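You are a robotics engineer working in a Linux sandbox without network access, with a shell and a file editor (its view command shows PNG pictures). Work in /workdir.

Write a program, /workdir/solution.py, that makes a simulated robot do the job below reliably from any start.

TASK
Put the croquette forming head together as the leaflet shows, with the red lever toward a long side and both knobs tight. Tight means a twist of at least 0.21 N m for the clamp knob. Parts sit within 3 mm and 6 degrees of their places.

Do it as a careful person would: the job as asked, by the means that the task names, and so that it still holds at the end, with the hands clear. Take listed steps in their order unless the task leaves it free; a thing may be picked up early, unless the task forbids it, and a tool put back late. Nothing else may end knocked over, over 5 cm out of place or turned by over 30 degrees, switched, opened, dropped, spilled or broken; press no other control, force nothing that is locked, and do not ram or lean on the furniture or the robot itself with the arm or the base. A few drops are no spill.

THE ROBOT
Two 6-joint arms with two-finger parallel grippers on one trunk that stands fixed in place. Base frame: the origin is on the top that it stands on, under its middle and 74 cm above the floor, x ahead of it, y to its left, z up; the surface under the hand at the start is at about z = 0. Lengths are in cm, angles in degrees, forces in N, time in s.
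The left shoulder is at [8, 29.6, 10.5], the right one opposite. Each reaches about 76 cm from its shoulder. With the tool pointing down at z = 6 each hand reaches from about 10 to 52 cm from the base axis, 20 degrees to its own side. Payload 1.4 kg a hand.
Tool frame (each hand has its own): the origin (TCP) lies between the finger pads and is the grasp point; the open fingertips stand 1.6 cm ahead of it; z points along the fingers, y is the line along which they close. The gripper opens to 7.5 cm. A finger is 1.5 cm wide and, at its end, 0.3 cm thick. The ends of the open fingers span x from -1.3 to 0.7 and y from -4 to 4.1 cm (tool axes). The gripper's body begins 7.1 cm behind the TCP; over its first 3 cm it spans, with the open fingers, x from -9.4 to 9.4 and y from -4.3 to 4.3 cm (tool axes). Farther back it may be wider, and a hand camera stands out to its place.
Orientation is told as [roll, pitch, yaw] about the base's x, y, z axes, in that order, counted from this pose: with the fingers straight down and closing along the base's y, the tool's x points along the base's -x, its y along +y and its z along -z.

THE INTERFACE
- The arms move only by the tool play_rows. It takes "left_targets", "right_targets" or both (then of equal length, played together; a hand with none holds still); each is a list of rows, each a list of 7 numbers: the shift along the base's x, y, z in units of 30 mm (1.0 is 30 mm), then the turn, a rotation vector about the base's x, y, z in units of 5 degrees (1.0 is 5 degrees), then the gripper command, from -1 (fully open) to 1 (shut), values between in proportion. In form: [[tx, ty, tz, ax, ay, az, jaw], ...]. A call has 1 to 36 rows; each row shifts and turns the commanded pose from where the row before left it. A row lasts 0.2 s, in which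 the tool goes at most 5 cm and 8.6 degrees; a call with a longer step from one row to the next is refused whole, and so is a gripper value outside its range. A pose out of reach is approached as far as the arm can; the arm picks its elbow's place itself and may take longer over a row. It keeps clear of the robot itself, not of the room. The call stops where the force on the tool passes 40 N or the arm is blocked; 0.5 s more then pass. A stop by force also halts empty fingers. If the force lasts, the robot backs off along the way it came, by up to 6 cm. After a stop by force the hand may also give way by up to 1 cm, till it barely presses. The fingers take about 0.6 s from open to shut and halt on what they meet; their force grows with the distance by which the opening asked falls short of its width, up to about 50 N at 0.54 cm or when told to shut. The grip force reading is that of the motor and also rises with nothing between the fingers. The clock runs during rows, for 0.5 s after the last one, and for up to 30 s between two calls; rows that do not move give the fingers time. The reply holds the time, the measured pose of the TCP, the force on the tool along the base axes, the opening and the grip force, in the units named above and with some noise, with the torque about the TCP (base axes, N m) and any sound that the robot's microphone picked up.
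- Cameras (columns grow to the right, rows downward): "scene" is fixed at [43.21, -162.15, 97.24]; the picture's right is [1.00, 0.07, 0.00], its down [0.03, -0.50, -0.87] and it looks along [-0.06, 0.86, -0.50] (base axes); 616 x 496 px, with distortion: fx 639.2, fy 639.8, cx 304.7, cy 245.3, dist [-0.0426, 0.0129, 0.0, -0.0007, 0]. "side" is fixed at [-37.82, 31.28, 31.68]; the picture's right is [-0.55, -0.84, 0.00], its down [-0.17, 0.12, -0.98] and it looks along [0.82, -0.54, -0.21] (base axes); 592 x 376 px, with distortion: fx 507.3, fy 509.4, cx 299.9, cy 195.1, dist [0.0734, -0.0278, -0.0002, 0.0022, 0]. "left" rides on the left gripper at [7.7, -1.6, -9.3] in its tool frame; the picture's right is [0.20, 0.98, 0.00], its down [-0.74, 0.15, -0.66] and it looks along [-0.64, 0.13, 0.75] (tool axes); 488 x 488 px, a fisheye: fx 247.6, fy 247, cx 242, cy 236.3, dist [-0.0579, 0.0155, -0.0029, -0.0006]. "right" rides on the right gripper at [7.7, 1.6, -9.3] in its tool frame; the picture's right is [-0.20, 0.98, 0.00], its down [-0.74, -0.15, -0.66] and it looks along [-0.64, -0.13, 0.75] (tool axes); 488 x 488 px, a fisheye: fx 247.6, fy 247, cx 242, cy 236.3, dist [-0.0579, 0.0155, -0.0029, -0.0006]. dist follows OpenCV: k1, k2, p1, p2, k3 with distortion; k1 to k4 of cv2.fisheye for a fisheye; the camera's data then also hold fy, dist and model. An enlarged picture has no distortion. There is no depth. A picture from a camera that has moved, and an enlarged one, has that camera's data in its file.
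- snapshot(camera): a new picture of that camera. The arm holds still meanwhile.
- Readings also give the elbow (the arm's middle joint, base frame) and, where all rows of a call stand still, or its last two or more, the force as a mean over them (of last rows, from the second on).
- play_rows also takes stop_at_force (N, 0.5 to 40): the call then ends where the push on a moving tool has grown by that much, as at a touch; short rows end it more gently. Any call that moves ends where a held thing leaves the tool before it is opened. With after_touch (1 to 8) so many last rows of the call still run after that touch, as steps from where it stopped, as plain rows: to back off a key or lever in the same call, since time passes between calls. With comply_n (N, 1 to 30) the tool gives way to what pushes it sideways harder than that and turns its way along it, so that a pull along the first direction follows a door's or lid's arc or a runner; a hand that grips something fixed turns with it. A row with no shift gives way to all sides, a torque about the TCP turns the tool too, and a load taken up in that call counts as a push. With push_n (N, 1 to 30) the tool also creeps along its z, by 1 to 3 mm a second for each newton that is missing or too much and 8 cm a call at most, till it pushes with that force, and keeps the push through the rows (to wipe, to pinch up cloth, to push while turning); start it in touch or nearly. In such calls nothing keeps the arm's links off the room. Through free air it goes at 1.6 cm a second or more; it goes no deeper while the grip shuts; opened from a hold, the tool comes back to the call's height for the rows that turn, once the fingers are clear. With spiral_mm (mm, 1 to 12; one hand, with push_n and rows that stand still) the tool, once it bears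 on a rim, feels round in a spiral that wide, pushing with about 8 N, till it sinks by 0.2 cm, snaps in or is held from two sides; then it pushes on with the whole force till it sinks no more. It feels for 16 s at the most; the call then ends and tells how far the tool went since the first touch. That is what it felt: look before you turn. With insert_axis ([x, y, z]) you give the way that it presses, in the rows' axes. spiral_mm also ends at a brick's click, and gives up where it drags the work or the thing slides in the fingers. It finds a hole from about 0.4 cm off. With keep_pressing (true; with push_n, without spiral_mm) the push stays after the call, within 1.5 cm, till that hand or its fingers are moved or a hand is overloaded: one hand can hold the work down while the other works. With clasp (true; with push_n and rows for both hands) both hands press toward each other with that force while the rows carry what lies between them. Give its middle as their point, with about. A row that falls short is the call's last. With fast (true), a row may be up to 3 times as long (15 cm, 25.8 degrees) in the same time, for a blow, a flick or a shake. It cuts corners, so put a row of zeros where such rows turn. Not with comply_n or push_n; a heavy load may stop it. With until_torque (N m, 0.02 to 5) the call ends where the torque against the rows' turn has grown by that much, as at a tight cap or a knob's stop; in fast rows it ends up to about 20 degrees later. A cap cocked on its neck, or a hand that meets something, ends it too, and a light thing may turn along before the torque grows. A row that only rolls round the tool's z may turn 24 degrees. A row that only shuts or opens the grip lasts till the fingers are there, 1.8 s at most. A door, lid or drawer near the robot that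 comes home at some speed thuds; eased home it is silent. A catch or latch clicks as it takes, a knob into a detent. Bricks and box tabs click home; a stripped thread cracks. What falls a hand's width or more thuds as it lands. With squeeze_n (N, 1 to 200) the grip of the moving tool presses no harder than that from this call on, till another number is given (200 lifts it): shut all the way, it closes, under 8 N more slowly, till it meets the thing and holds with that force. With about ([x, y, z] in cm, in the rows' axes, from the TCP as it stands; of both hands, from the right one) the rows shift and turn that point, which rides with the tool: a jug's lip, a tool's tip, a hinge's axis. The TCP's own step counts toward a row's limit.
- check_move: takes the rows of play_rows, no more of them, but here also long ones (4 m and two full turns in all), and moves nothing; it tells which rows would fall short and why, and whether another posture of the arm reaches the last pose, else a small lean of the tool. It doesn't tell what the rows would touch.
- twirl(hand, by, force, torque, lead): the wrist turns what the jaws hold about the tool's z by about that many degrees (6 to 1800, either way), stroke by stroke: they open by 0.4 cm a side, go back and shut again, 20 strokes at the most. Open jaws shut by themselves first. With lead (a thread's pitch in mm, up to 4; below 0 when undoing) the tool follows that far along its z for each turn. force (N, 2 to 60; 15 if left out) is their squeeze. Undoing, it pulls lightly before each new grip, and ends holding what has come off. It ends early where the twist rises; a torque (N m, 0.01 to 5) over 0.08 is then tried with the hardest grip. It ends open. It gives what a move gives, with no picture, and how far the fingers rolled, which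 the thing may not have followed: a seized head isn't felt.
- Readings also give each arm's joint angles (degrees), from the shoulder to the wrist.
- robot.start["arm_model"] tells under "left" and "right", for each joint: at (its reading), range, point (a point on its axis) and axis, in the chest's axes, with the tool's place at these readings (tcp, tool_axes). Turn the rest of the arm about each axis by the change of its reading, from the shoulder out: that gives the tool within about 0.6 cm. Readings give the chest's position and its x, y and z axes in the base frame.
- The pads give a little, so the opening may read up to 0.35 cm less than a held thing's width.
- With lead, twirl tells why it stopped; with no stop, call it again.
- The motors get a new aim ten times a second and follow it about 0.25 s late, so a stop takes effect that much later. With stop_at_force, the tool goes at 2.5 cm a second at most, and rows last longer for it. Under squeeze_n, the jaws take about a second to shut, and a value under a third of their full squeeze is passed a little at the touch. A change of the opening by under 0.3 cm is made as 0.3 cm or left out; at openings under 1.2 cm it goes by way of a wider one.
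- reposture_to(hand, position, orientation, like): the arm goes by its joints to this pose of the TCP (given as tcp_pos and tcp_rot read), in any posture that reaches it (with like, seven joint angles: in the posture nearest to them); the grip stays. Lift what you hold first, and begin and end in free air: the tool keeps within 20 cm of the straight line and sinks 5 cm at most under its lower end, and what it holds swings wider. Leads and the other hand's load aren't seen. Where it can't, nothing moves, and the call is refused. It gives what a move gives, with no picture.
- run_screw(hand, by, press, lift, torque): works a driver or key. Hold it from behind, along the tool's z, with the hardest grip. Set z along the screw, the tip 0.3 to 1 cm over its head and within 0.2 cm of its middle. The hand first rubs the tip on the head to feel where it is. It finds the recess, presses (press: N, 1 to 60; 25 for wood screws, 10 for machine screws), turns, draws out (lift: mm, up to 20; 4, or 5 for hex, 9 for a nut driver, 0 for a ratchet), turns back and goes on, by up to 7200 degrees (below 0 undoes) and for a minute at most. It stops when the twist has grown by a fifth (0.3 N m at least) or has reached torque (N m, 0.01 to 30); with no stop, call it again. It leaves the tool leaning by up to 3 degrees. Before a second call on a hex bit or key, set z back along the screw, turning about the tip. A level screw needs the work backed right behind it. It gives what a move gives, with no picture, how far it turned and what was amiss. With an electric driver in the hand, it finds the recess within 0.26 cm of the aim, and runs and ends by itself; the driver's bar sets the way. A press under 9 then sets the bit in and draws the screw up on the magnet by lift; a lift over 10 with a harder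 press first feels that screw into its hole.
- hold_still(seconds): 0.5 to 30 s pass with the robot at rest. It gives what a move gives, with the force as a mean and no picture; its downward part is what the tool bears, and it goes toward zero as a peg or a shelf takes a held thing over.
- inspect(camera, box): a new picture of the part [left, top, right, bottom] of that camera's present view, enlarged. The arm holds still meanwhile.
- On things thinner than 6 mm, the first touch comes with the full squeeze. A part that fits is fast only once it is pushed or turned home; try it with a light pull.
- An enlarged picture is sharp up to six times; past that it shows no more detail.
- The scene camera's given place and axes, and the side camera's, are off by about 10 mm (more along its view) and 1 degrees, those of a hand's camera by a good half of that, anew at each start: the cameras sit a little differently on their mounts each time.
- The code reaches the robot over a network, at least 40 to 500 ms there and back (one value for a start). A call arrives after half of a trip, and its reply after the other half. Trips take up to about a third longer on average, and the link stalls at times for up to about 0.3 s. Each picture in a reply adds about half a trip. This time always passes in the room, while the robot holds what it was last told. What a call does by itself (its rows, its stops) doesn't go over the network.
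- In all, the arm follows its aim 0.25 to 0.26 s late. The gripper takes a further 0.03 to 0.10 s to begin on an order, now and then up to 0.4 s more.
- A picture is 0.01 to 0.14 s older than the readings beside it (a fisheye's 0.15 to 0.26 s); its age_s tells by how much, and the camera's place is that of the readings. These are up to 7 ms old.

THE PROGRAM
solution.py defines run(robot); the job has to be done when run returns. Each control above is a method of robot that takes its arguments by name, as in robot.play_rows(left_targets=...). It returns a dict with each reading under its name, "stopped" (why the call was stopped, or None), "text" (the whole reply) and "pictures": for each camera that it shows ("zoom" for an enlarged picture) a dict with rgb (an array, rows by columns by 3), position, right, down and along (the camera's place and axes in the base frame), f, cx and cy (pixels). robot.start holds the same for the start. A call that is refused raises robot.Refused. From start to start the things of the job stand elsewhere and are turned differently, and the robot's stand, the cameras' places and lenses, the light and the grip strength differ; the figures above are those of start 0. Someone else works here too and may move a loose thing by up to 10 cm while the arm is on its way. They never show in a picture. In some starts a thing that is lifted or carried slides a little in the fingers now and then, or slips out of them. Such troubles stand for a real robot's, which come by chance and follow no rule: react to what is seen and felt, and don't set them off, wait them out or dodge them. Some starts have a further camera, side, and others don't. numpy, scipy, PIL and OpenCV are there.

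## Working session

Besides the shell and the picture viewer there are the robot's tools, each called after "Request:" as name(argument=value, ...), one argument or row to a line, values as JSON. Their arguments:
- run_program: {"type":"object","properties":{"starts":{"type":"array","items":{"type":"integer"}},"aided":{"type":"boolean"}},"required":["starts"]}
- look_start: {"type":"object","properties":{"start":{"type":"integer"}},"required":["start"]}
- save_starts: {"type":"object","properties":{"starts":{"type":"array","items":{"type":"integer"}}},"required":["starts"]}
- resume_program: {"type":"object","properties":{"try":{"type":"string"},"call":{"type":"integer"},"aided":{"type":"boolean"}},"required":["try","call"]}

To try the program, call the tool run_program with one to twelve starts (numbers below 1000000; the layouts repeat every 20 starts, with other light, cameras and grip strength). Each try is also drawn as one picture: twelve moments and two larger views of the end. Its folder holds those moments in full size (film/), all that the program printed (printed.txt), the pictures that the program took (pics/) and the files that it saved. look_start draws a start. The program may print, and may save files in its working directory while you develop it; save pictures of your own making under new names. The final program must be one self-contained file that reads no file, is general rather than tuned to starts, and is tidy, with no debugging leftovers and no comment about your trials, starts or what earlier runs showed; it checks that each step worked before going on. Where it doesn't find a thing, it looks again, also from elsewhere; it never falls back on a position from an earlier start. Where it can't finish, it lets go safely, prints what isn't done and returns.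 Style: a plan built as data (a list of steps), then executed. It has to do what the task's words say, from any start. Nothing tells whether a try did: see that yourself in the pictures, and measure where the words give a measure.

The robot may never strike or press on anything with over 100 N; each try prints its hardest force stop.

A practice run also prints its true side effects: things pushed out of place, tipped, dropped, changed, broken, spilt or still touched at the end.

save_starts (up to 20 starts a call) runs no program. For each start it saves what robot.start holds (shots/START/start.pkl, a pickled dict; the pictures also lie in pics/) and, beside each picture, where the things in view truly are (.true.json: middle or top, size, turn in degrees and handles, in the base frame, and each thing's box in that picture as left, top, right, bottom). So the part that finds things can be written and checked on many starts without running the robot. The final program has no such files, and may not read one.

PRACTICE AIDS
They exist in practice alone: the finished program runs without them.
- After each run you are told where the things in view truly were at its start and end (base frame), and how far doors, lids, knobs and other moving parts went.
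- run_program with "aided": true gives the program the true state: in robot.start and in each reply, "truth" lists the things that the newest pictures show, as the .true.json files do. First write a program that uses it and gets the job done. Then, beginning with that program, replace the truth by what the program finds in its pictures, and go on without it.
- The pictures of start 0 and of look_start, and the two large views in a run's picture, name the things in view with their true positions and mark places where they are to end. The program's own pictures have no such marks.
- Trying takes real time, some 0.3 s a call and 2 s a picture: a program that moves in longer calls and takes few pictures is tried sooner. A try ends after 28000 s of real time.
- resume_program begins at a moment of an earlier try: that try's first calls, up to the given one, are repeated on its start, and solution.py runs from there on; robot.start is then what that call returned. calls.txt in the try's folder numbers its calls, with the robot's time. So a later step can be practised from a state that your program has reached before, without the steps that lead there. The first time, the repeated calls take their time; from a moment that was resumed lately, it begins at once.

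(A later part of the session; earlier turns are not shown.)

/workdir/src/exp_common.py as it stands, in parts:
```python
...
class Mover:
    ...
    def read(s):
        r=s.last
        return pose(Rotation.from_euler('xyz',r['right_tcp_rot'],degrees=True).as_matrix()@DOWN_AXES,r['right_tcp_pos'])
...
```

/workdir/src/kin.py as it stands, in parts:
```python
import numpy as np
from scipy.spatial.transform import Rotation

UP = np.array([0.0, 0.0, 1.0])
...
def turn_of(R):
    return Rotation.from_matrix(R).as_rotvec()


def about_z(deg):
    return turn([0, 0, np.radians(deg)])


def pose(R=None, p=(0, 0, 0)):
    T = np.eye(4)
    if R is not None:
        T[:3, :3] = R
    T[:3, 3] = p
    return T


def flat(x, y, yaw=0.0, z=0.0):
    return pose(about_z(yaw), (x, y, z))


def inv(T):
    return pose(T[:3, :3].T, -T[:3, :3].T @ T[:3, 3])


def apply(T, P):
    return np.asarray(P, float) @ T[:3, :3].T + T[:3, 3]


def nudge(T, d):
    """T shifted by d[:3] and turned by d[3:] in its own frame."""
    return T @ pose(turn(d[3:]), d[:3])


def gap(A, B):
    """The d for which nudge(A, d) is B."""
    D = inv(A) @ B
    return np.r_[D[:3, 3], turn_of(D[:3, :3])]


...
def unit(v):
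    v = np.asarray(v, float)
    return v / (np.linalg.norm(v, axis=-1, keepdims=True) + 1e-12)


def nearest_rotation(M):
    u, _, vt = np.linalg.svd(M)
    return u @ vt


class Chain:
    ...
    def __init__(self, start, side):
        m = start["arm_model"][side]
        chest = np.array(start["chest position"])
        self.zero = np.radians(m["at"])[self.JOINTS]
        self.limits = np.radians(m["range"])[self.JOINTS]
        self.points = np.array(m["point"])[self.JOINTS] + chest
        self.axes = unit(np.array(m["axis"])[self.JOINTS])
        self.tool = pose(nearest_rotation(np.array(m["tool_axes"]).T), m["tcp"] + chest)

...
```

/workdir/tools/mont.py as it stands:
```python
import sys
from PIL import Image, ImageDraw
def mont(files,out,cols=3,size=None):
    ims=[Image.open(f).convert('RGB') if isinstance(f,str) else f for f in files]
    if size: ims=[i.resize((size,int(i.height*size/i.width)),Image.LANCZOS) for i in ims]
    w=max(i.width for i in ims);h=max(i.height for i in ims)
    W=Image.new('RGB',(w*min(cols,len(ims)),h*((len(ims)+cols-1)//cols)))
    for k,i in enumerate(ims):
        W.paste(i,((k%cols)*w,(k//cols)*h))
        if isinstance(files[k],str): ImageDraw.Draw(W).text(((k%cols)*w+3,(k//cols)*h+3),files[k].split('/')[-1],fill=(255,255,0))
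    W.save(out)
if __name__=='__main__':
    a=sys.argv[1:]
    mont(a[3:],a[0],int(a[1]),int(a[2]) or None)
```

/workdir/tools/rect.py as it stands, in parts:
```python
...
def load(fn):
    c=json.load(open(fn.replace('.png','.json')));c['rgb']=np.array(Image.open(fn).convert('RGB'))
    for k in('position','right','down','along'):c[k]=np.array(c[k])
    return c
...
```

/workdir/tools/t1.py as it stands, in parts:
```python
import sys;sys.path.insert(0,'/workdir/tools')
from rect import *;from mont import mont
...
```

Request:
run_program(
  starts=[1,3,18],
  aided=true,
)

```text
start 1: the program ran to its end; ended at 147 s after 109 calls; force stops 0; side effects: none; picture: runs/005_start1/film.png
truly, at the start (base frame, cm): forming head plate middle [42.2, -20.5, 3.6], turned -44.0 degrees; iris jaw middle [7.5, -11.6, 1.5], turned 111.0 degrees; iris jaw middle [13.0, -1.9, 1.5], turned 78.0 degrees; iris jaw middle [27.2, 0.6, 1.5], turned 85.0 degrees; iris jaw middle [14.2, -23.8, 1.5], turned 109.0 degrees; iris jaw middle [39.3, -1.2, 1.5], turned -12.0 degrees; iris jaw middle [32.4, 7.3, 1.5], turned -135.0 degrees; drive ring middle [56.6, -32.1, 1.7], turned 131.0 degrees; bridge plate middle [35.1, -42.4, 0.5], turned -44.0 degrees; dough nozzle middle [66.1, -18.2, 1.7], turned -145.0 degrees; filling tube middle [21.9, -22.2, 2.2], turned -55.0 degrees; spacer sleeve middle [49.0, -9.3, 1.6], turned 158.0 degrees; spacer sleeve middle [33.4, -27.0, 1.6], turned 145.0 degrees; clamp knob middle [23.8, -7.9, 0.9], turned -16.0 degrees; clamp knob middle [41.5, -37.3, 0.9], turned -32.0 degrees; forming head leaflet middle [53.6, 9.8, 13.3], turned -45.0 degrees
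truly, at the end (base frame, cm): forming head plate middle [42.2, -20.5, 3.6], turned -44.0 degrees; iris jaw middle [7.5, -11.6, 1.5], turned 111.0 degrees; iris jaw middle [13.0, -1.9, 1.5], turned 78.0 degrees; iris jaw middle [27.2, 0.6, 1.5], turned 85.0 degrees; iris jaw middle [14.2, -23.8, 1.5], turned 109.0 degrees; iris jaw middle [39.3, -1.2, 1.5], turned -12.0 degrees; iris jaw middle [32.4, 7.3, 1.5], turned -135.0 degrees; drive ring middle [56.6, -32.1, 1.7], turned 131.0 degrees; bridge plate middle [35.1, -42.4, 0.5], turned -44.0 degrees; dough nozzle middle [66.1, -18.2, 1.7], turned -145.0 degrees; filling tube middle [21.9, -22.2, 2.2], turned -55.0 degrees; spacer sleeve middle [49.0, -9.3, 1.6], turned 158.0 degrees; spacer sleeve middle [33.4, -27.0, 1.6], turned 145.0 degrees; clamp knob middle [23.8, -7.9, 0.9], turned -16.0 degrees; clamp knob middle [41.5, -37.3, 0.9], turned -32.0 degrees; forming head leaflet middle [53.6, 9.8, 13.3], turned -45.0 degrees
3.8 ] [ 0.16  0.14 -0.14 -0.17  0.36 -0.3 ] [ 0.09 -0.11 -0.01]
[ 13.21   0.45  90.18  83.74  87.04 -46.98] [-0.11 -0.45  0.42 -0.14 -0.24  0.28] [-0.15  0.02  0.03]
[  9.51  17.14  75.92  77.94  87.86 -56.14] [ 0.09  0.06 -0.12  0.66 -0.16  0.44] [-0.28  0.09 -0.  ]
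[ 11.34  21.61  75.19  82.78  90.29 -97.76] [-0.04 -0.31  0.11 -0.18 -0.29  0.16] [-0.03  0.05  0.1 ]
[ 28.51  15.6   83.46  80.06 102.18 -71.26] [-0.01  0.3  -0.16  0.14 -0.28 -0.44] [ 0.04  0.07 -0.1 ]
[ 33.77  19.4   79.6   81.28 105.77 -45.32] [-0.07 -0.2   0.    0.12 -0.47 -0.18] [-0.09  0.02  0.09]
[ 31.27  15.73  83.92  81.36 111.84 -12.05] [ 0.23  0.37 -0.22  0.04 -0.14  0.05] [ 0.02  0.21 -0.12]
[ 34.67  18.07  73.15  84.53 115.77  -0.05] [-0.17 -0.07  0.05 -0.03 -0.37 -0.35] [-0.   -0.03 -0.01]
[ 37.19  13.84  83.58  75.27 117.01  14.56] [-0.29  0.16 -0.08 -0.07 -0.51 -0.66] [ 0.09 -0.04 -0.06]
[ 38.09   5.14  94.27  78.9  100.55 -11.9 ] [-0.19  0.36 -0.37 -0.2   0.15  0.3 ] [ 0.22  0.09 -0.01]
[ 40.09  11.4   93.3   73.69 111.3  -57.11] [-0.09 -0.1   0.1   0.41 -0.5   0.51] [-0.24 -0.04 -0.03]
[ 43.95  -5.85 108.26  71.46 104.22 -67.6 ] [ 0.05  0.05 -0.26  0.24  0.18  0.3 ] [ 0.02 -0.02  0.13]
[ 35.8   -3.33 108.69  60.46 111.78 -80.92] [-0.   -0.47 -0.19  0.24 -0.58  0.22] [-0.13  0.08  0.18]
[  27.71   -0.24  100.08   72.55   99.54 -100.16] [ 0.19 -0.36  0.12 -0.15  0.06  0.36] [-0.06  0.04  0.14]
[ 34.59 -19.2  114.43  67.58  99.58 -36.43] [-0.19  0.   -0.33  0.42 -0.08 -0.17] [-0.01 -0.07  0.15]
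[ 21.77  -6.67 114.02  52.54 111.56  -0.68] [ 0.33 -0.43  0.08  0.36 -0.16 -0.32] [-0.15  0.14  0.14]
[ 23.19   3.77 103.09  53.61  99.43  75.87] [-0.19 -0.17  0.11  0.09  0.27 -0.17] [-0.01 -0.2   0.02]
[ 37.59  -0.42  88.05  78.22 103.18  46.8 ] [-0.19  0.22  0.25 -0.22 -0.08  0.3 ] [ 0.1   0.03 -0.17]
[-2.55 10.36 85.93 79.71 71.77 72.33] [ 0.15 -0.36  0.37 -0.21  0.43 -0.23] [-0.12  0.02  0.01]
[-8.53 12.41 84.63 64.54 76.65 77.59] [ 0.33 -0.61  0.47 -0.04 -0.05 -0.09] [-0.23  0.26  0.16]
[-4.78 17.43 92.13 73.5  60.88 56.64] [-0.02 -0.33 -0.33 -0.1   0.32  0.46] [ 0.19 -0.07  0.25]
[-9.65 26.   76.48 75.32 62.84 60.13] [ 0.05 -0.7   0.52 -0.22  0.06 -0.13] [-0.16  0.06  0.19]
[ 7.32 21.4  76.79 82.64 88.22 92.05] [-0.02 -0.    0.01 -0.34 -0.12 -0.25] [ 0.11  0.02 -0.02]
[ -13.95  -29.11  112.38   73.12   78.09 -110.93] [-0.05  0.21 -0.78  0.78 -0.09  0.13] [-0.08  0.03  0.23]
[   9.64  -28.34  128.66   55.59   89.15 -111.27] [-0.34 -0.16 -0.16  0.31 -0.55 -0.43] [-0.05  0.04  0.08]

start 3: the program ran to its end; ended at 144 s after 108 calls; force stops 0; side effects: none; picture: runs/005_start3/film.png
truly, at the start (base frame, cm): forming head plate middle [46.1, -14.4, 3.6], turned -117.0 degrees; iris jaw middle [41.5, 8.2, 1.5], turned -30.0 degrees; iris jaw middle [30.3, -9.6, 1.5], turned 81.0 degrees; iris jaw middle [16.9, 11.4, 1.5], turned -27.0 degrees; iris jaw middle [17.4, -2.9, 1.5], turned -142.0 degrees; iris jaw middle [34.1, 2.5, 1.5], turned 74.0 degrees; iris jaw middle [28.4, 10.5, 1.5], turned -120.0 degrees; drive ring middle [54.6, -32.4, 1.7], turned -35.0 degrees; bridge plate middle [26.0, -34.9, 0.5], turned -56.0 degrees; dough nozzle middle [43.8, -41.7, 1.7], turned 77.0 degrees; filling tube middle [15.2, -10.5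, 2.2], turned 80.0 degrees; spacer sleeve middle [51.6, -0.4, 1.6], turned -73.0 degrees; spacer sleeve middle [32.0, -26.6, 1.6], turned -62.0 degrees; clamp knob middle [32.1, 16.1, 0.9], turned 51.0 degrees; clamp knob middle [60.8, -18.4, 0.9], turned 67.0 degrees; forming head leaflet middle [53.7, 16.9, 13.3], turned -45.0 degrees
truly, at the end (base frame, cm): forming head plate middle [46.1, -14.4, 3.6], turned -117.0 degrees; iris jaw middle [41.5, 8.2, 1.5], turned -30.0 degrees; iris jaw middle [30.3, -9.6, 1.5], turned 81.0 degrees; iris jaw middle [16.9, 11.4, 1.5], turned -27.0 degrees; iris jaw middle [17.4, -2.9, 1.5], turned -142.0 degrees; iris jaw middle [34.1, 2.5, 1.5], turned 74.0 degrees; iris jaw middle [28.4, 10.5, 1.5], turned -120.0 degrees; drive ring middle [54.6, -32.4, 1.7], turned -35.0 degrees; bridge plate middle [26.0, -34.9, 0.5], turned -56.0 degrees; dough nozzle middle [43.8, -41.7, 1.7], turned 77.0 degrees; filling tube middle [15.2, -10.5, 2.2], turned 80.0 degrees; spacer sleeve middle [51.6, -0.4, 1.6], turned -73.0 degrees; spacer sleeve middle [32.0, -26.6, 1.6], turned -62.0 degrees; clamp knob middle [32.1, 16.1, 0.9], turned 51.0 degrees; clamp knob middle [60.8, -18.4, 0.9], turned 67.0 degrees; forming head leaflet middle [53.7, 16.9, 13.3], turned -45.0 degrees
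4.36 63.55 70.22] [-0.07 -0.15 -0.23  0.24 -0.15 -0.42] [-0.03  0.01  0.24]
[ 3.23  3.6  86.57 70.85 81.29 24.27] [ 0.07  0.4  -0.07  0.15 -0.09  0.23] [ 0.05  0.07 -0.16]
[10.76  0.09 87.6  71.32 97.24 29.34] [ 0.04  0.21 -0.1  -0.02 -0.04 -0.04] [ 0.09  0.06 -0.06]
[16.24 -6.38 99.16 69.31 88.93 10.45] [-0.14  0.28 -0.46  0.39  0.27  0.25] [ 0.04 -0.08  0.07]
[ 17.49  -3.77 100.77  67.73  80.18 -10.86] [-0.29 -0.33  0.03 -0.03  0.02  0.16] [ 0.04 -0.13  0.12]
[  7.72  -1.74  95.31  73.    84.83 -16.55] [-0.22 -0.56  0.79 -0.4  -0.33 -0.15] [-0.16 -0.04 -0.09]
[ -3.96  -8.99 102.33  69.97  72.85   3.27] [ 0.36 -0.01 -0.03  0.03  0.65  0.03] [-0.04  0.04 -0.03]
[ -8.25  -7.37  99.48  67.72  67.33 -52.43] [ 0.15  0.27 -0.18  0.28  0.17  0.23] [-0.01  0.1  -0.01]
[  6.85 -22.45 109.24  67.08  86.93 -91.9 ] [ 0.15  0.25 -0.14  0.12  0.07  0.4 ] [-0.01  0.02 -0.03]
[ 23.03 -15.48 120.76  51.02  94.59 -99.03] [-0.23 -0.02 -0.26  0.28 -0.29  0.33] [-0.01 -0.06  0.1 ]
[   8.04    6.13   92.45   64.5    80.22 -108.84] [ 0.26 -0.13  0.25 -0.4   0.18  0.34] [ 0.02  0.14 -0.01]
[ 33.68  14.38  83.53  75.51 100.28 -94.14] [ 0.02 -0.18  0.17 -0.21 -0.08 -0.06] [0.01 0.   0.05]
[ 40.27  12.03  91.99  63.58 112.8  -76.22] [ 0.03  0.37  0.01  0.22 -0.4  -0.18] [-0.05  0.1  -0.28]
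[ 46.94   9.79  92.03  72.81 104.52 -64.52] [-0.04  0.51 -0.53  0.09  0.08 -0.38] [0.22 0.1  0.01]
[ 35.4    7.64  85.17  74.8  111.71 -50.23] [ 0.3   0.46 -0.17  0.2  -0.21 -0.07] [-0.06  0.25 -0.19]
[ 43.23  28.1   70.71  80.81 111.35 -53.75] [-0.13 -0.4   0.19 -0.01  0.05  0.15] [-0.04 -0.13  0.22]
[ 41.85  21.23  74.31  83.47 100.64  -8.07] [ 0.35  0.57 -0.01 -0.37  0.36 -0.03] [ 0.13  0.23 -0.31]
[ 33.63  11.44  88.74  68.   109.95  -0.98] [ 0.37  0.76 -1.14  1.   -0.15  0.08] [-0.02  0.31  0.06]
[ 29.17   7.5   99.45  55.88 113.93   6.93] [ 0.13  0.1   0.35 -0.18 -0.23 -0.33] [-0.05  0.09 -0.2 ]
[ 18.06  16.75  85.59  57.65 106.83  23.32] [ 0.24 -0.15 -0.09  0.15  0.27  0.08] [-0.05  0.11  0.11]
[ 29.39  17.76  86.25  57.54 101.45  81.83] [-0.09 -0.06 -0.55  0.46  0.05 -0.13] [ 0.12 -0.07  0.33]
[ 8.    8.14 99.74 51.53 69.66 39.02] [ 0.2  -0.04  0.16  0.07  0.24  0.38] [-0.08  0.08 -0.09]
[ 40.52  -4.13 102.46  65.52 101.29 -30.64] [ 0.18  0.33 -0.16 -0.12  0.01  0.44] [ 0.07  0.23 -0.08]
[ 22.01  12.92  76.14  84.91  87.94 -38.22] [ 0.39 -0.12  0.06 -0.11  0.36  0.12] [-0.03  0.14  0.11]
[ 17.06  31.    55.98  83.82  89.06 -48.67] [ 0.34 -0.3   0.32 -0.22 -0.26  0.37] [-0.11  0.35  0.07]

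start 18: the program ran to its end; ended at 157 s after 108 calls; force stops 0; side effects: none; picture: runs/005_start18/film.png
truly, at the start (base frame, cm): forming head plate middle [39.4, -22.4, 3.6], turned -45.0 degrees; iris jaw middle [20.9, -36.0, 1.5], turned 29.0 degrees; iris jaw middle [35.3, -4.3, 1.5], turned 69.0 degrees; iris jaw middle [10.8, -18.4, 1.5], turned -8.0 degrees; iris jaw middle [23.1, -10.7, 1.5], turned -110.0 degrees; iris jaw middle [11.0, -3.3, 1.5], turned 38.0 degrees; iris jaw middle [30.1, 7.5, 1.5], turned 103.0 degrees; drive ring middle [57.7, -32.3, 1.7], turned -134.0 degrees; bridge plate middle [29.4, -29.1, 0.5], turned -44.0 degrees; dough nozzle middle [62.2, -22.7, 1.7], turned 141.0 degrees; filling tube middle [68.7, -18.5, 2.2], turned -7.0 degrees; spacer sleeve middle [45.8, -33.6, 1.6], turned -23.0 degrees; spacer sleeve middle [49.5, -41.5, 1.6], turned 76.0 degrees; clamp knob middle [46.2, -2.4, 0.9], turned -40.0 degrees; clamp knob middle [51.0, -18.9, 0.9], turned -24.0 degrees; forming head leaflet middle [53.8, 9.8, 13.3], turned -45.0 degrees
truly, at the end (base frame, cm): forming head plate middle [39.4, -22.4, 3.6], turned -45.0 degrees; iris jaw middle [20.9, -36.0, 1.5], turned 29.0 degrees; iris jaw middle [35.3, -4.3, 1.5], turned 69.0 degrees; iris jaw middle [10.8, -18.4, 1.5], turned -8.0 degrees; iris jaw middle [23.1, -10.7, 1.5], turned -110.0 degrees; iris jaw middle [11.0, -3.3, 1.5], turned 38.0 degrees; iris jaw middle [30.1, 7.5, 1.5], turned 103.0 degrees; drive ring middle [57.7, -32.3, 1.7], turned -134.0 degrees; bridge plate middle [29.4, -29.1, 0.5], turned -44.0 degrees; dough nozzle middle [62.2, -22.7, 1.7], turned 141.0 degrees; filling tube middle [68.7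, -18.5, 2.2], turned -7.0 degrees; spacer sleeve middle [45.8, -33.6, 1.6], turned -23.0 degrees; spacer sleeve middle [49.5, -41.5, 1.6], turned 76.0 degrees; clamp knob middle [46.2, -2.4, 0.9], turned -40.0 degrees; clamp knob middle [51.0, -18.9, 0.9], turned -24.0 degrees; forming head leaflet middle [53.8, 9.8, 13.3], turned -45.0 degrees
.68 -35.63] [ 0.14 -0.3   0.44 -0.34 -0.08  0.23] [-0.05  0.08 -0.11]
[-28.31 -15.75 107.    80.78  67.55 -22.05] [ 0.01  0.15  0.   -0.18  0.25 -0.35] [ 0.04 -0.1  -0.06]
[-14.76  -8.22  97.58  75.17  75.91   6.73] [ 0.16 -0.18  0.42  0.13  0.09  0.17] [-0.17  0.09 -0.1 ]
[ -6.83 -15.16 100.79  72.22  90.71  12.94] [-0.27 -0.04  0.31 -0.12 -0.31 -0.24] [-0.05 -0.03 -0.1 ]
[ 19.44  -2.35 106.52  64.71  90.86  11.05] [-0.24 -0.45  0.28 -0.11 -0.16 -0.05] [-0.04 -0.07  0.09]
[ 20.01 -14.2  120.18  53.26 110.94  -2.45] [-0.01  0.1  -0.08  0.14 -0.44  0.25] [-0.07  0.1  -0.08]
[ 34.71 -26.64 118.77  70.69  99.61 -36.31] [-0.21  0.04  0.33 -0.19  0.09  0.01] [ 0.04 -0.09 -0.13]
[ 45.48 -13.06 114.2   73.1  104.37 -66.04] [-0.08  0.06  0.2  -0.2  -0.07  0.34] [-0.    0.01 -0.12]
[ 36.05 -10.76 115.15  61.52 111.83 -80.66] [-0.05 -0.34  0.05  0.28 -0.43 -0.04] [-0.13  0.03  0.02]
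[  26.83   -7.59  106.9    72.93   99.42 -101.05] [-0.03 -0.21  0.5  -0.33 -0.12  0.05] [-0.03 -0.03 -0.11]
[ 27.91   7.95  92.73  78.3  102.17 -71.89] [-0.01 -0.05  0.27 -0.3  -0.27 -0.41] [-0.01  0.05 -0.1 ]
[ 33.75  11.61  89.57  79.09 105.76 -45.35] [-0.05 -0.21  0.43 -0.19 -0.16 -0.25] [-0.05 -0.02 -0.08]
[ 40.8    4.11 101.62  72.94 111.31 -56.36] [-0.3   0.09  0.28 -0.14 -0.21  0.06] [-0.03 -0.1  -0.2 ]
[  7.04  10.04  84.78  76.28  87.47 -58.59] [-0.04 -0.14  0.32 -0.28  0.03  0.09] [ 0.   -0.04 -0.04]
[ 10.38  -6.26  96.5   84.27  86.76 -49.81] [-0.38  0.06  0.2  -0.57 -0.06 -0.69] [ 0.23 -0.13 -0.07]
[   9.11   14.26   84.91   80.4    90.27 -100.  ] [-0.01  0.04  0.09  0.1  -0.27  0.2 ] [-0.12  0.06 -0.05]
[20.05 11.84 74.92 81.44 96.5  29.07] [-0.15  0.06  0.58 -0.34 -0.   -0.27] [ 0.   -0.09 -0.25]
[ 38.08  -7.59  94.64  78.9  103.29  47.28] [-0.08  0.09  0.26 -0.3  -0.09 -0.48] [ 0.06 -0.   -0.12]
[ 21.88  -3.48 110.37  53.38  98.98  74.61] [ 0.22 -0.32  0.13  0.02  0.12 -0.21] [-0.11  0.06  0.1 ]
[-12.57   7.28  90.59  64.67  75.4   73.62] [-0.13 -0.38  0.71 -0.47  0.1   0.08] [-0.11 -0.07 -0.06]
[-6.48  4.85 92.17 80.27 71.53 68.19] [-0.22  0.35 -0.07 -0.07  0.17 -0.09] [ 0.1  -0.15 -0.17]
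[-8.6  12.45 98.49 74.22 61.15 52.28] [-0.   -0.35  0.11 -0.02  0.35  0.22] [-0.07 -0.02  0.1 ]
[-13.32  20.97  83.59  75.12  62.75  56.  ] [ 0.02 -0.37  0.61 -0.32 -0.15 -0.4 ] [-0.18  0.07 -0.05]
[ 4.7  14.44 85.98 80.48 88.25 89.43] [-0.3   0.26  0.22 -0.58 -0.25 -0.43] [ 0.19 -0.11 -0.22]
[16.18 18.44 74.38 83.18 93.69 98.53] [-0.18 -0.34  0.42 -0.18 -0.19 -0.33] [-0.07 -0.08  0.01]
```

```bash
cd /workdir; cat > src/shapes.py <<'E'


# ---------------------------------------------------------------- part models (cm)

def arc(cx, cy, r, a0=0.0, a1=360.0, step=0.1):
    n = max(4, int(abs(np.radians(a1 - a0)) * r / step), int(abs(a1 - a0) / 10))
    a = np.radians(np.linspace(a0, a1, n + 1))
    return np.c_[cx + r * np.cos(a), cy + r * np.sin(a)]


def resample(loop, step=0.1):
    """Evenly spaced points and unit tangents of a closed outline."""
    loop = np.vstack([loop, loop[:1]])
    seg = np.diff(loop, axis=0)
    length = np.hypot(*seg.T)
    keep = length > 1e-9
    first, seg, length = loop[:-1][keep], seg[keep], length[keep]
    ends = np.cumsum(length)
    n = max(24, int(ends[-1] / step))
    s = (np.arange(n) + 0.5) * ends[-1] / n
    i = np.searchsorted(ends, s)
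    along = seg[i] / length[i, None]
    return first[i] + along * (s - ends[i] + length[i])[:, None], along


class Slab:
    """An outline with round holes, extruded from z0 to z1."""

    CELL = 0.04

    def __init__(self, outline, holes, z0, z1):
        self.z0, self.z1, self.holes, self.depth = z0, z1, holes, None
        self.outline = outline
        self.middle = (outline.min(0) + outline.max(0)) / 2
        self.radius = np.hypot(*(outline - self.middle).T).max()

    def inside(self, xy):
        """How deep points lie within the outline (negative outside)."""
        half = self.radius + 1.0
        if self.depth is None:
            n = int(2 * half / self.CELL) + 1
            mask = np.zeros((n, n), np.uint8)
            cells = lambda p: np.round((p - self.middle + half) / self.CELL * 16).astype(np.int32)
            cv2.fillPoly(mask, [cells(self.outline)], 1, shift=4)
            for hole in self.holes:
                cv2.fillPoly(mask, [cells(arc(*hole))], 0, shift=4)
            self.depth = (cv2.distanceTransform(mask, cv2.DIST_L2, 5) - 1.0
                          - cv2.distanceTransform(1 - mask, cv2.DIST_L2, 5)) * self.CELL
        ij = np.clip(((xy - self.middle + half) / self.CELL + 0.5).astype(int), 0, len(self.depth) - 1)
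        return self.depth[ij[..., 1], ij[..., 0]]

    def blocks(self, P, eye, grow):
        """Which sight lines from the points P to the eye pass through the slab."""
        d = eye - P
        dz = np.where(np.abs(d[:, 2]) < 1e-6, 1e-6, d[:, 2])
        ta, tb = (self.z0 - grow - P[:, 2]) / dz, (self.z1 + grow - P[:, 2]) / dz
        o, e = P[:, :2] - self.middle, d[:, :2]
        a, b = (e * e).sum(1) + 1e-9, (o * e).sum(1)
        disc = b * b - a * ((o * o).sum(1) - (self.radius + grow) ** 2)
        root = np.sqrt(np.maximum(disc, 0))
        t0 = np.maximum(np.maximum(np.minimum(ta, tb), (-b - root) / a), 0)
        t1 = np.minimum(np.minimum(np.maximum(ta, tb), (-b + root) / a), 1)
        hit = (disc > 0) & (t1 > t0)
        i = np.nonzero(hit)[0]
        if len(i):
            t = t0[i, None] + (t1 - t0)[i, None] * np.linspace(0, 1, 9)
            hit[i] = (self.inside(P[i, None, :2] + t[..., None] * e[i, None]) > -grow).any(1)
        return hit


class Shape:
    """A part as edges to look for in pictures and slabs that hide them."""

    def __init__(self):
        self.points, self.tangents = np.zeros((0, 3)), np.zeros((0, 3))
        self.posts, self.slabs = [], []

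    def rim(self, loop, z):
        p, t = resample(loop)
        self.points = np.vstack([self.points, np.c_[p, np.full(len(p), z)]])
        self.tangents = np.vstack([self.tangents, np.c_[t, np.zeros(len(t))]])

    def slab(self, outline, holes, z0, z1, corners=()):
        self.slabs.append(Slab(outline, holes, z0, z1))
        for loop in [outline] + [arc(*h) for h in holes]:
            self.rim(loop, z0)
            self.rim(loop, z1)
        self.posts += [(x, y, 0.0, z0, z1) for x, y in corners]
        return self

    def post(self, x, y, r, z0, z1, bevel=0.0, bore=0.0, mouth=0.0, foot=True):
        """An upright cylinder with a bevelled top and, optionally, a countersunk bore."""
        self.slabs.append(Slab(arc(x, y, r), [(x, y, bore + mouth)] if bore else [], z0, z1 - bevel))
        self.posts.append((x, y, r, z0, z1 - bevel))
        self.rim(arc(x, y, r), z1 - bevel)
        if foot:
            self.rim(arc(x, y, r), z0)
        if bevel:
            self.slabs.append(Slab(arc(x, y, r - bevel / 2), [(x, y, bore + mouth)] if bore else [], z0, z1))
            self.rim(arc(x, y, r - bevel), z1)
        if bore:
            self.rim(arc(x, y, bore + mouth), z1)
        if mouth:
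            self.rim(arc(x, y, bore), z1 - mouth)
        return self

    def edges(self, eye):
        """Edge points and tangents, with the posts' outlines as seen from the eye."""
        P, T = [self.points], [self.tangents]
        for x, y, r, z0, z1 in self.posts:
            n = max(3, int((z1 - z0) / 0.1))
            z = z0 + (z1 - z0) * (np.arange(n) + 1.0) / (n + 1)
            reach = np.hypot(eye[0] - x, eye[1] - y)
            if reach < 1.5 * r:
                continue
            toward, spread = np.arctan2(eye[1] - y, eye[0] - x), np.arccos(r / reach)
            for a in (toward + spread, toward - spread)[:2 if r else 1]:
                P.append(np.c_[np.full(n, x + r * np.cos(a)), np.full(n, y + r * np.sin(a)), z])
                T.append(np.tile(UP, (n, 1)))
        return np.vstack(P), np.vstack(T)

    def blocks(self, P, eye, grow):
        hit = np.zeros(len(P), bool)
        for slab in self.slabs:
            hit |= slab.blocks(P, eye, grow)
        return hit


def polar(r, deg):
    return r * np.cos(np.radians(deg)), r * np.sin(np.radians(deg))
E
cat > src/see.py <<'E'


# ---------------------------------------------------------------- pictures and edge fitting

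class View:
    """A picture with its lens; T is where its camera is believed to be."""

    def __init__(self, picture):
        self.rgb = np.ascontiguousarray(picture["rgb"])
        self.f, self.cx, self.cy = picture["f"], picture["cx"], picture["cy"]
        self.fy = picture.get("fy", self.f)
        self.fisheye = picture["dist"] if picture.get("model") == "fisheye" else None
        axes = np.array([picture["right"], picture["down"], picture["along"]]).T
        self.read = pose(nearest_rotation(axes), picture["position"])
        self.T = self.read
        self.image = cv2.GaussianBlur(np.sqrt(self.rgb.astype(np.float32) * 128 + 1000), (0, 0), 0.7)
        self.hidden = []

    def project(self, P):
        """Pixels of points given in the camera's frame."""
        x, y, z = P[..., 0], P[..., 1], P[..., 2]
        if self.fisheye is None:
            s = 1 / np.maximum(z, 1e-3)
        else:
            r = np.hypot(x, y) + 1e-9
            a = np.arctan2(r, z)
            b, k = np.minimum(a, 1.3) ** 2, self.fisheye
            s = a * (1 + b * (k[0] + b * (k[1] + b * (k[2] + b * k[3])))) / r
        return np.stack([self.cx + self.f * s * x, self.cy + self.fy * s * y], -1)

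    def shows(self, uv, rim=4):
        h, w = self.rgb.shape[:2]
        ok = (uv[..., 0] > rim) & (uv[..., 1] > rim) & (uv[..., 0] < w - 1 - rim) & (uv[..., 1] < h - 1 - rim)
        if self.fisheye is not None:
            ok &= np.hypot(uv[..., 0] - self.cx, uv[..., 1] - self.cy) < 1.04 * self.f - rim
        return ok

    def sample(self, uv, image=None):
        uv = uv.astype(np.float32)
        return cv2.remap(self.image if image is None else image, uv[..., 0], uv[..., 1],
                         cv2.INTER_LINEAR, borderMode=cv2.BORDER_REPLICATE)


class Edges:
    """The edge points that bodies [(shape, pose in the frame X)] show, X being given in the camera's frame."""

    def __init__(self, view, bodies, X, others=(), most=700):
        P, T = [], []
        for k, (shape, B) in enumerate(bodies):
            p, t = shape.edges(inv(X @ B)[:3, 3])
            P.append(apply(B, p))
            T.append(t @ B[:3, :3].T)
        P, T = np.vstack(P), np.vstack(T)
        index = np.nonzero(view.shows(view.project(apply(X, P))))[0]
        blockers = [(s, X @ B, -0.035) for s, B in bodies] + [(s, B, 0.12) for s, B in list(others) + view.hidden]
        for shape, B, grow in blockers:
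            back = inv(B)
            index = index[~shape.blocks(apply(back @ X, P[index]), back[:3, 3], grow)]
        if len(index) > most:
            index = index[np.linspace(0, len(index) - 1, most).astype(int)]
        self.view, self.index, self.P, self.T = view, index, P[index], T[index]

    def seen(self, X):
        """Pixels, unit normals, and the normal shift per nudge of X."""
        P, T = apply(X, self.P), self.T @ X[:3, :3].T
        uv = self.view.project(P)
        along = unit(self.view.project(P + 0.01 * T) - uv)
        normal = np.c_[-along[:, 1], along[:, 0]]
        m = unit(np.cross(P, T))
        gain = ((self.view.project(P + 0.01 * m) - uv) * normal).sum(1) / 0.01
        m = (m * gain[:, None]) @ X[:3, :3]
        return uv, normal, np.c_[m, np.cross(self.P, m)]

    def contrast(self, uv, normal, reach):
        """Edge strength along each normal, from -reach to reach pixels."""
        steps = np.arange(-reach - 1, reach + 2)[None, :, None] * normal[:, None]
        along = np.c_[normal[:, 1], -normal[:, 0]][:, None]
        rows = [self.view.sample(uv[:, None] + steps + s * along) for s in (-1.5, 0, 1.5)]
        mean = sum(rows) / 3
        across = np.linalg.norm(mean[:, 2:] - mean[:, :-2], axis=2) / 2
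        sideways = np.linalg.norm(rows[2] - rows[0], axis=2)[:, 1:-1] / 3
        return np.maximum(across - sideways, 0), across

    def peaks(self, uv, normal, reach):
        """Offsets and weights of the edges found along each normal."""
        clean, g = self.contrast(uv, normal, reach + 1)
        a, b, c = g[:, :-2], g[:, 1:-1], g[:, 2:]
        offset = np.arange(-reach, reach + 1) + np.clip(0.5 * (a - c) / np.minimum(a - 2 * b + c, -1e-6), -0.5, 0.5)
        strength = clean[:, 1:-1] * ((b >= a) & (b > c))
        return offset, strength ** 2 / (strength ** 2 + EDGE_LEVEL ** 2)


EDGE_LEVEL = 5.0
Fit = namedtuple("Fit", "X info share count")


def fit_edges(view, bodies, X, spread, others=(), reach=10, prior=None):
    """Refine the pose X (in the camera's frame); spread is the prior's standard deviation per nudge."""
    prior = X if prior is None else prior
    spread = np.asarray(spread, float)
    stiff = np.diag(1 / spread ** 2) if spread.ndim == 1 else np.linalg.inv(spread)
    info, share, count = np.zeros((6, 6)), 0.0, 0
    widths = [w for w in (reach / 2.0, reach / 4.0) if w > 1.6] + [1.5, 1.0]
    for stage, width in enumerate(widths):
        if stage in (0, len(widths) - 2):
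            edges = Edges(view, bodies, X, others)
        count = len(edges.P)
        if count < 12:
            return Fit(X, np.zeros((6, 6)), 0.0, count)
        uv, normal, J = edges.seen(X)
        offset, strength = edges.peaks(uv, normal, int(2.5 * width + 2))
        d, pull = np.zeros(6), gap(X, prior)
        for _ in range(6):
            miss = offset - (J @ d)[:, None]
            w = strength * np.exp(-0.5 * (miss / width) ** 2)
            w /= w.sum(1, keepdims=True) + 0.15
            weight = w.sum(1)
            info = (J.T * weight) @ J / (EDGE_NOISE * width) ** 2
            d = np.linalg.solve(info + stiff, J.T @ (w * offset).sum(1) / (EDGE_NOISE * width) ** 2 + stiff @ pull)
        X, share = nudge(X, d), weight.mean()
    return Fit(X, info, share, count)


EDGE_NOISE = 2.0


def best_shift(view, bodies, X, grid, others=(), blur=2.0):
    """Of the poses nudge(X, d) for d in grid, the one whose edges agree best with the picture."""
    edges = Edges(view, bodies, X, others, most=260)
    if len(edges.P) < 12:
        return X, 0.0
    field = view.directions(blur)
    uv, normal, _ = edges.seen(X)
    kind = np.round(np.arctan2(normal[:, 1], normal[:, 0]) / np.pi * 8).astype(int) % 8
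    P = edges.P + grid[:, None, :3] + np.cross(grid[:, None, 3:], edges.P)
    at = np.round(view.project(apply(X, P))).astype(int)
    h, w = field.shape[1:]
    score = field[kind, np.clip(at[..., 1], 0, h - 1), np.clip(at[..., 0], 0, w - 1)].mean(1)
    return nudge(X, grid[np.argmax(score)]), float(score.max())


def edge_directions(image, blur):
    """For eight directions, how much each pixel lies on an edge with that normal (0 to 1)."""
    gx, gy = cv2.Sobel(image, cv2.CV_32F, 1, 0, scale=0.125), cv2.Sobel(image, cv2.CV_32F, 0, 1, scale=0.125)
    xx, xy, yy = (cv2.GaussianBlur((a * b).sum(2), (0, 0), 0.8) for a, b in ((gx, gx), (gx, gy), (gy, gy)))
    power = np.hypot(xx - yy, 2 * xy)
    angle = np.arctan2(2 * xy, xx - yy)
    level = power / (power + EDGE_LEVEL ** 2)
    layers = []
    for k in range(8):
        layer = level * np.maximum(np.cos(angle - k * np.pi / 4), 0) ** 2
        size = 2 * int(blur / 2) + 1
        layer = cv2.GaussianBlur(cv2.dilate(layer.astype(np.float32), np.ones((size, size))), (0, 0), blur / 2)
        layer[[0, -1]] = layer[:, [0, -1]] = 0
        layers.append(layer)
    return np.array(layers)


def lattice(*spans):
    """All nudges on a grid; each span is (half width, step) or None."""
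    axes = [np.arange(-round(s[0] / s[1]), round(s[0] / s[1]) + 1) * s[1] if s else [0.0] for s in spans]
    return np.stack(np.meshgrid(*axes, indexing="ij"), -1).reshape(-1, 6)
E
python3 - <<'E'
s=open('/workdir/src/see.py').read()
s=s.replace("        self.hidden = []\n","        self.hidden, self.fields = [], {}\n")
s=s.replace("    def sample(self, uv, image=None):","""    def directions(self, blur):
        if blur not in self.fields:
            self.fields[blur] = edge_directions(self.image, blur)
        return self.fields[blur]

    def sample(self, uv, image=None):""")
open('/workdir/src/see.py','w').write(s)
s=open('/workdir/src/kin.py').read()
s=s.replace("import numpy as np\n","from collections import namedtuple\n\nimport cv2\nimport numpy as np\n",1)
open('/workdir/src/kin.py','w').write(s)
E
cat > tools/dev.py <<'E'
import json,pickle,glob,sys,os
sys.path.insert(0,'/workdir/tools')
for _f in ['kin','shapes','see']: exec(open(f'/workdir/src/{_f}.py').read())
from PIL import Image
from mont import mont
np.set_printoptions(precision=3,suppress=True,linewidth=200)
def loadpic(fn):
    c=json.load(open(fn.replace('.png','.json')));c['rgb']=np.array(Image.open(fn).convert('RGB'));return c
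def truth(s):
    th={}
    for f in glob.glob(f'/workdir/shots/{s%20}/pics/*.true.json'):
        for t in json.load(open(f))['things']: th[(t['name'],tuple(t['centre']))]=t
    return list(th.values())
def draw(view,items,scale=2,im=None):
    im=cv2.resize(view.rgb,None,fx=scale,fy=scale,interpolation=cv2.INTER_CUBIC) if im is None else im
    for k,(bodies,X,*rest) in enumerate(items):
        e=Edges(view,bodies,X,rest[0] if rest else (),most=900)
        if len(e.P)==0: continue
        for u in (view.project(apply(X,e.P))+.5)*scale-.5:
            cv2.circle(im,(int(round(u[0]*16)),int(round(u[1]*16))),10,[(255,0,0),(0,255,255),(255,0,255),(0,255,0)][k%4],-1,cv2.LINE_AA,4)
    return Image.fromarray(im)
I4=np.eye(4)
E
cat > tools/params.py <<'E'
PAR=dict(
 plate=dict(hx=9.5,hy=6.5,cr=1.5,t=1.2,hole=1.55,px=4.7,py=0.55,pr=.3,pt=2.3,pb=.1,sx=7.8,sr=.38,st=7.2,sb=.1),
 jaw=dict(ax=.2,ay=1.15,a1=30.,a2=30.,R=5.8,cx=0.,cy=0.,t=1.2,hr=.38,gx=2.95,gy=1.12,gr=.6,gt=3.,gb=.15),
 ring=dict(R=5.6,t=.8,hole=1.5,hx=2.9,hy=1.1,hr=.76,w=1.2,L=8.7,kx=0.,kr=.8,kt=3.4,kb=.15,ky=8.7),
 bridge=dict(sx=7.8,er=1.55,mr=2.8,mx=.3,t=1.,hole=1.58,hr=.5),
 sleeve=dict(r=.88,t=3.2,bore=.45,m=.1),
 knob=dict(r=1.47,t=1.8,bore=.44),
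 nozzle=dict(r=2.,z=1.,t=3.4,bore=.86,m=.15,r2=1.45),
 tube=dict(r=1.2,z=3.,t=4.4,bore=.52,r2=.8),
)
def build(kind,p):
    g=type('P',(),p);S=Shape()
    if kind=='plate':
        o=np.vstack([arc(sx*(g.hx-g.cr),sy*(g.hy-g.cr),g.cr,a,a+90) for sx,sy,a in[(1,1,0),(-1,1,90),(-1,-1,180),(1,-1,270)]])
        S.slab(o,[(0,0,g.hole)],0,g.t)
        for k in range(6):
            x,y,_=about_z(60*k)@[g.px,g.py,0];S.post(x,y,g.pr,g.t,g.pt,g.pb)
        for s in(1,-1):S.post(s*g.sx,0,g.sr,g.t,g.st,g.sb)
    if kind=='jaw':
        A=np.array([g.ax,g.ay]);c=np.array([g.cx,g.cy]);E=[]
        for a in(-g.a2,g.a1):
            d=np.array(polar(1,a));b=(A-c)@d;E.append(A+d*(-b+np.sqrt(b*b-(A-c)@(A-c)+g.R**2)))
        an=[np.degrees(np.arctan2(*(e-c)[::-1])) for e in E]
        S.slab(np.vstack([A,arc(*c,g.R,*an)]),[(4.7,.55,g.hr)],0,g.t,[A]+E)
        S.post(g.gx,g.gy,g.gr,g.t,g.gt,g.gb,foot=False)
    if kind=='ring':
        a=np.degrees(np.arcsin(g.w/g.R))
        o=np.vstack([arc(0,0,g.R,-90+a,270-a),arc(0,-g.L,g.w,180,360)])
        S.slab(o,[(0,0,g.hole)]+[(*(about_z(60*k)@[g.hx,g.hy,0])[:2],g.hr) for k in range(6)],0,g.t)
        S.post(g.kx,-g.ky,g.kr,g.t,g.kt,g.kb)
    if kind=='bridge':
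        a=np.degrees(np.arccos((g.mr-g.er)/(g.sx-g.mx)))
        o=np.vstack([arc(g.sx,0,g.er,-a,a),[[g.mx,g.mr],[-g.mx,g.mr]],arc(-g.sx,0,g.er,180-a,180+a),[[-g.mx,-g.mr],[g.mx,-g.mr]]])
        S.slab(o,[(0,0,g.hole),(g.sx,0,g.hr),(-g.sx,0,g.hr)],0,g.t)
    if kind=='sleeve':S.post(0,0,g.r,0,g.t,0,g.bore,g.m)
    if kind=='knob':S.post(0,0,g.r,0,g.t,0,g.bore)
    if kind=='nozzle':S.post(0,0,g.r,g.z,g.t,0,g.bore,g.m).post(0,0,g.r2,0,g.z)
    if kind=='tube':S.post(0,0,g.r,g.z,g.t,0,g.bore).post(0,0,g.r2,0,g.z)
    return S
KIND={'forming head plate':'plate','iris jaw':'jaw','drive ring':'ring','bridge plate':'bridge','spacer sleeve':'sleeve','clamp knob':'knob','dough nozzle':'nozzle','filling tube':'tube'}
def true_pose(t):
    k=KIND[t['name']];T=flat(*t['centre'][:2],t['yaw'])
    return T@flat(*{'jaw':(-3.0,-.85),'ring':(0,2.15)}.get(k,(0,0)))
E
cat > tools/t3.py <<'E'
exec(open('/workdir/tools/dev.py').read());exec(open('/workdir/tools/params.py').read())
import time
S=build('plate',PAR['plate'])
out={}
ims=[]
for s in (1,3,18):
    W=true_pose([t for t in truth(s) if t['name']=='forming head plate'][0])
    fs=sorted(glob.glob(f'/workdir/runs/005_start{s}/pics/*zoom.png'));res=[]
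    for f in fs:
        v=View(loadpic(f));t0=time.time()
        X=inv(v.read)@W
        best=None
        X1,sc=best_shift(v,[(S,I4)],X,lattice((4,.25),(4,.25),(1,1),None,None,(.06,.06)),blur=5)
        F=fit_edges(v,[(S,I4)],X1,[1,1,1,.06,.06,.06],reach=16)
        F=fit_edges(v,[(S,I4)],F.X,[1,1,1,.06,.06,.06],reach=8)
        C=W@inv(F.X);d=gap(v.read,C)
        res.append((f,F.X,F.share))
        if s==1 and len(res)<14: print(os.path.basename(f),round(sc,2),round(F.share,2),F.count,C[:3,3]-v.read[:3,3],np.degrees(turn_of(C[:3,:3]@v.read[:3,:3].T)),round(time.time()-t0,2))
        if len(res) in(3,20):ims.append(draw(v,[([(S,I4)],F.X)],1.25))
    out[s]=res;print(s,np.round([r[2] for r in res],2))
pickle.dump(out,open('/workdir/tools/fits005.pkl','wb'))
mont(ims,'/workdir/pics/a.png',3)
E
python3 tools/t3.py
```

```text
003_zoom.png 0.69 0.66 700 [-0.164 -0.124 -0.659] [ 0.961 -1.253 -2.225] 0.37
007_zoom.png 0.75 0.74 700 [-0.138 -0.257 -0.307] [ 2.126 -1.032 -1.946] 0.21
010_zoom.png 0.77 0.72 700 [-0.005 -0.148 -0.288] [ 1.15  -0.46  -1.766] 0.2
014_zoom.png 0.73 0.66 700 [ 0.04  -0.218  0.125] [ 1.547  0.303 -1.758] 0.2
017_zoom.png 0.72 0.65 700 [-0.366 -0.148 -0.581] [ 1.983 -1.076 -1.664] 0.2
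021_zoom.png 0.73 0.73 700 [-0.243 -0.548 -0.553] [ 2.037 -1.81  -1.295] 0.2
024_zoom.png 0.72 0.71 700 [-0.303 -0.419 -0.608] [ 1.157 -1.442 -1.42 ] 0.19
028_zoom.png 0.76 0.73 700 [-0.27  -0.31  -0.573] [ 1.442 -0.956 -1.821] 0.19
031_zoom.png 0.77 0.74 700 [-0.109 -0.542 -0.131] [ 1.479 -0.551 -1.1  ] 0.19
035_zoom.png 0.74 0.71 700 [-0.32  -0.247 -0.619] [ 0.949 -0.977 -1.89 ] 0.24
038_zoom.png 0.7 0.67 700 [-0.357 -0.119 -0.787] [ 0.631 -1.524 -1.746] 0.19
042_zoom.png 0.72 0.7 700 [-0.298 -0.364 -0.753] [ 0.381 -1.22  -1.458] 0.19
046_zoom.png 0.71 0.68 700 [-0.519  0.02  -0.593] [ 0.518 -1.289 -2.136] 0.19
1 [0.66 0.74 0.72 0.66 0.65 0.73 0.71 0.73 0.74 0.71 0.67 0.7  0.68 0.67 0.69 0.75 0.76 0.64 0.75 0.73 0.69 0.76 0.73 0.71 0.73 0.75 0.71 0.67 0.72 0.68 0.74 0.72 0.75 0.66 0.68 0.68]
3 [0.66 0.7  0.69 0.71 0.71 0.62 0.7  0.73 0.71 0.72 0.65 0.7  0.68 0.72 0.64 0.6  0.57 0.61 0.67 0.65 0.64 0.69 0.7  0.73 0.74 0.69 0.72 0.66 0.72 0.6  0.71 0.62 0.61 0.63 0.68 0.68]
18 [0.72 0.72 0.7  0.73 0.75 0.75 0.66 0.7  0.73 0.7  0.68 0.65 0.67 0.71 0.71 0.68 0.67 0.71 0.74 0.72 0.77 0.78 0.78 0.76 0.67 0.66 0.72 0.73 0.74 0.62 0.75 0.71 0.71 0.77 0.64 0.66]
```

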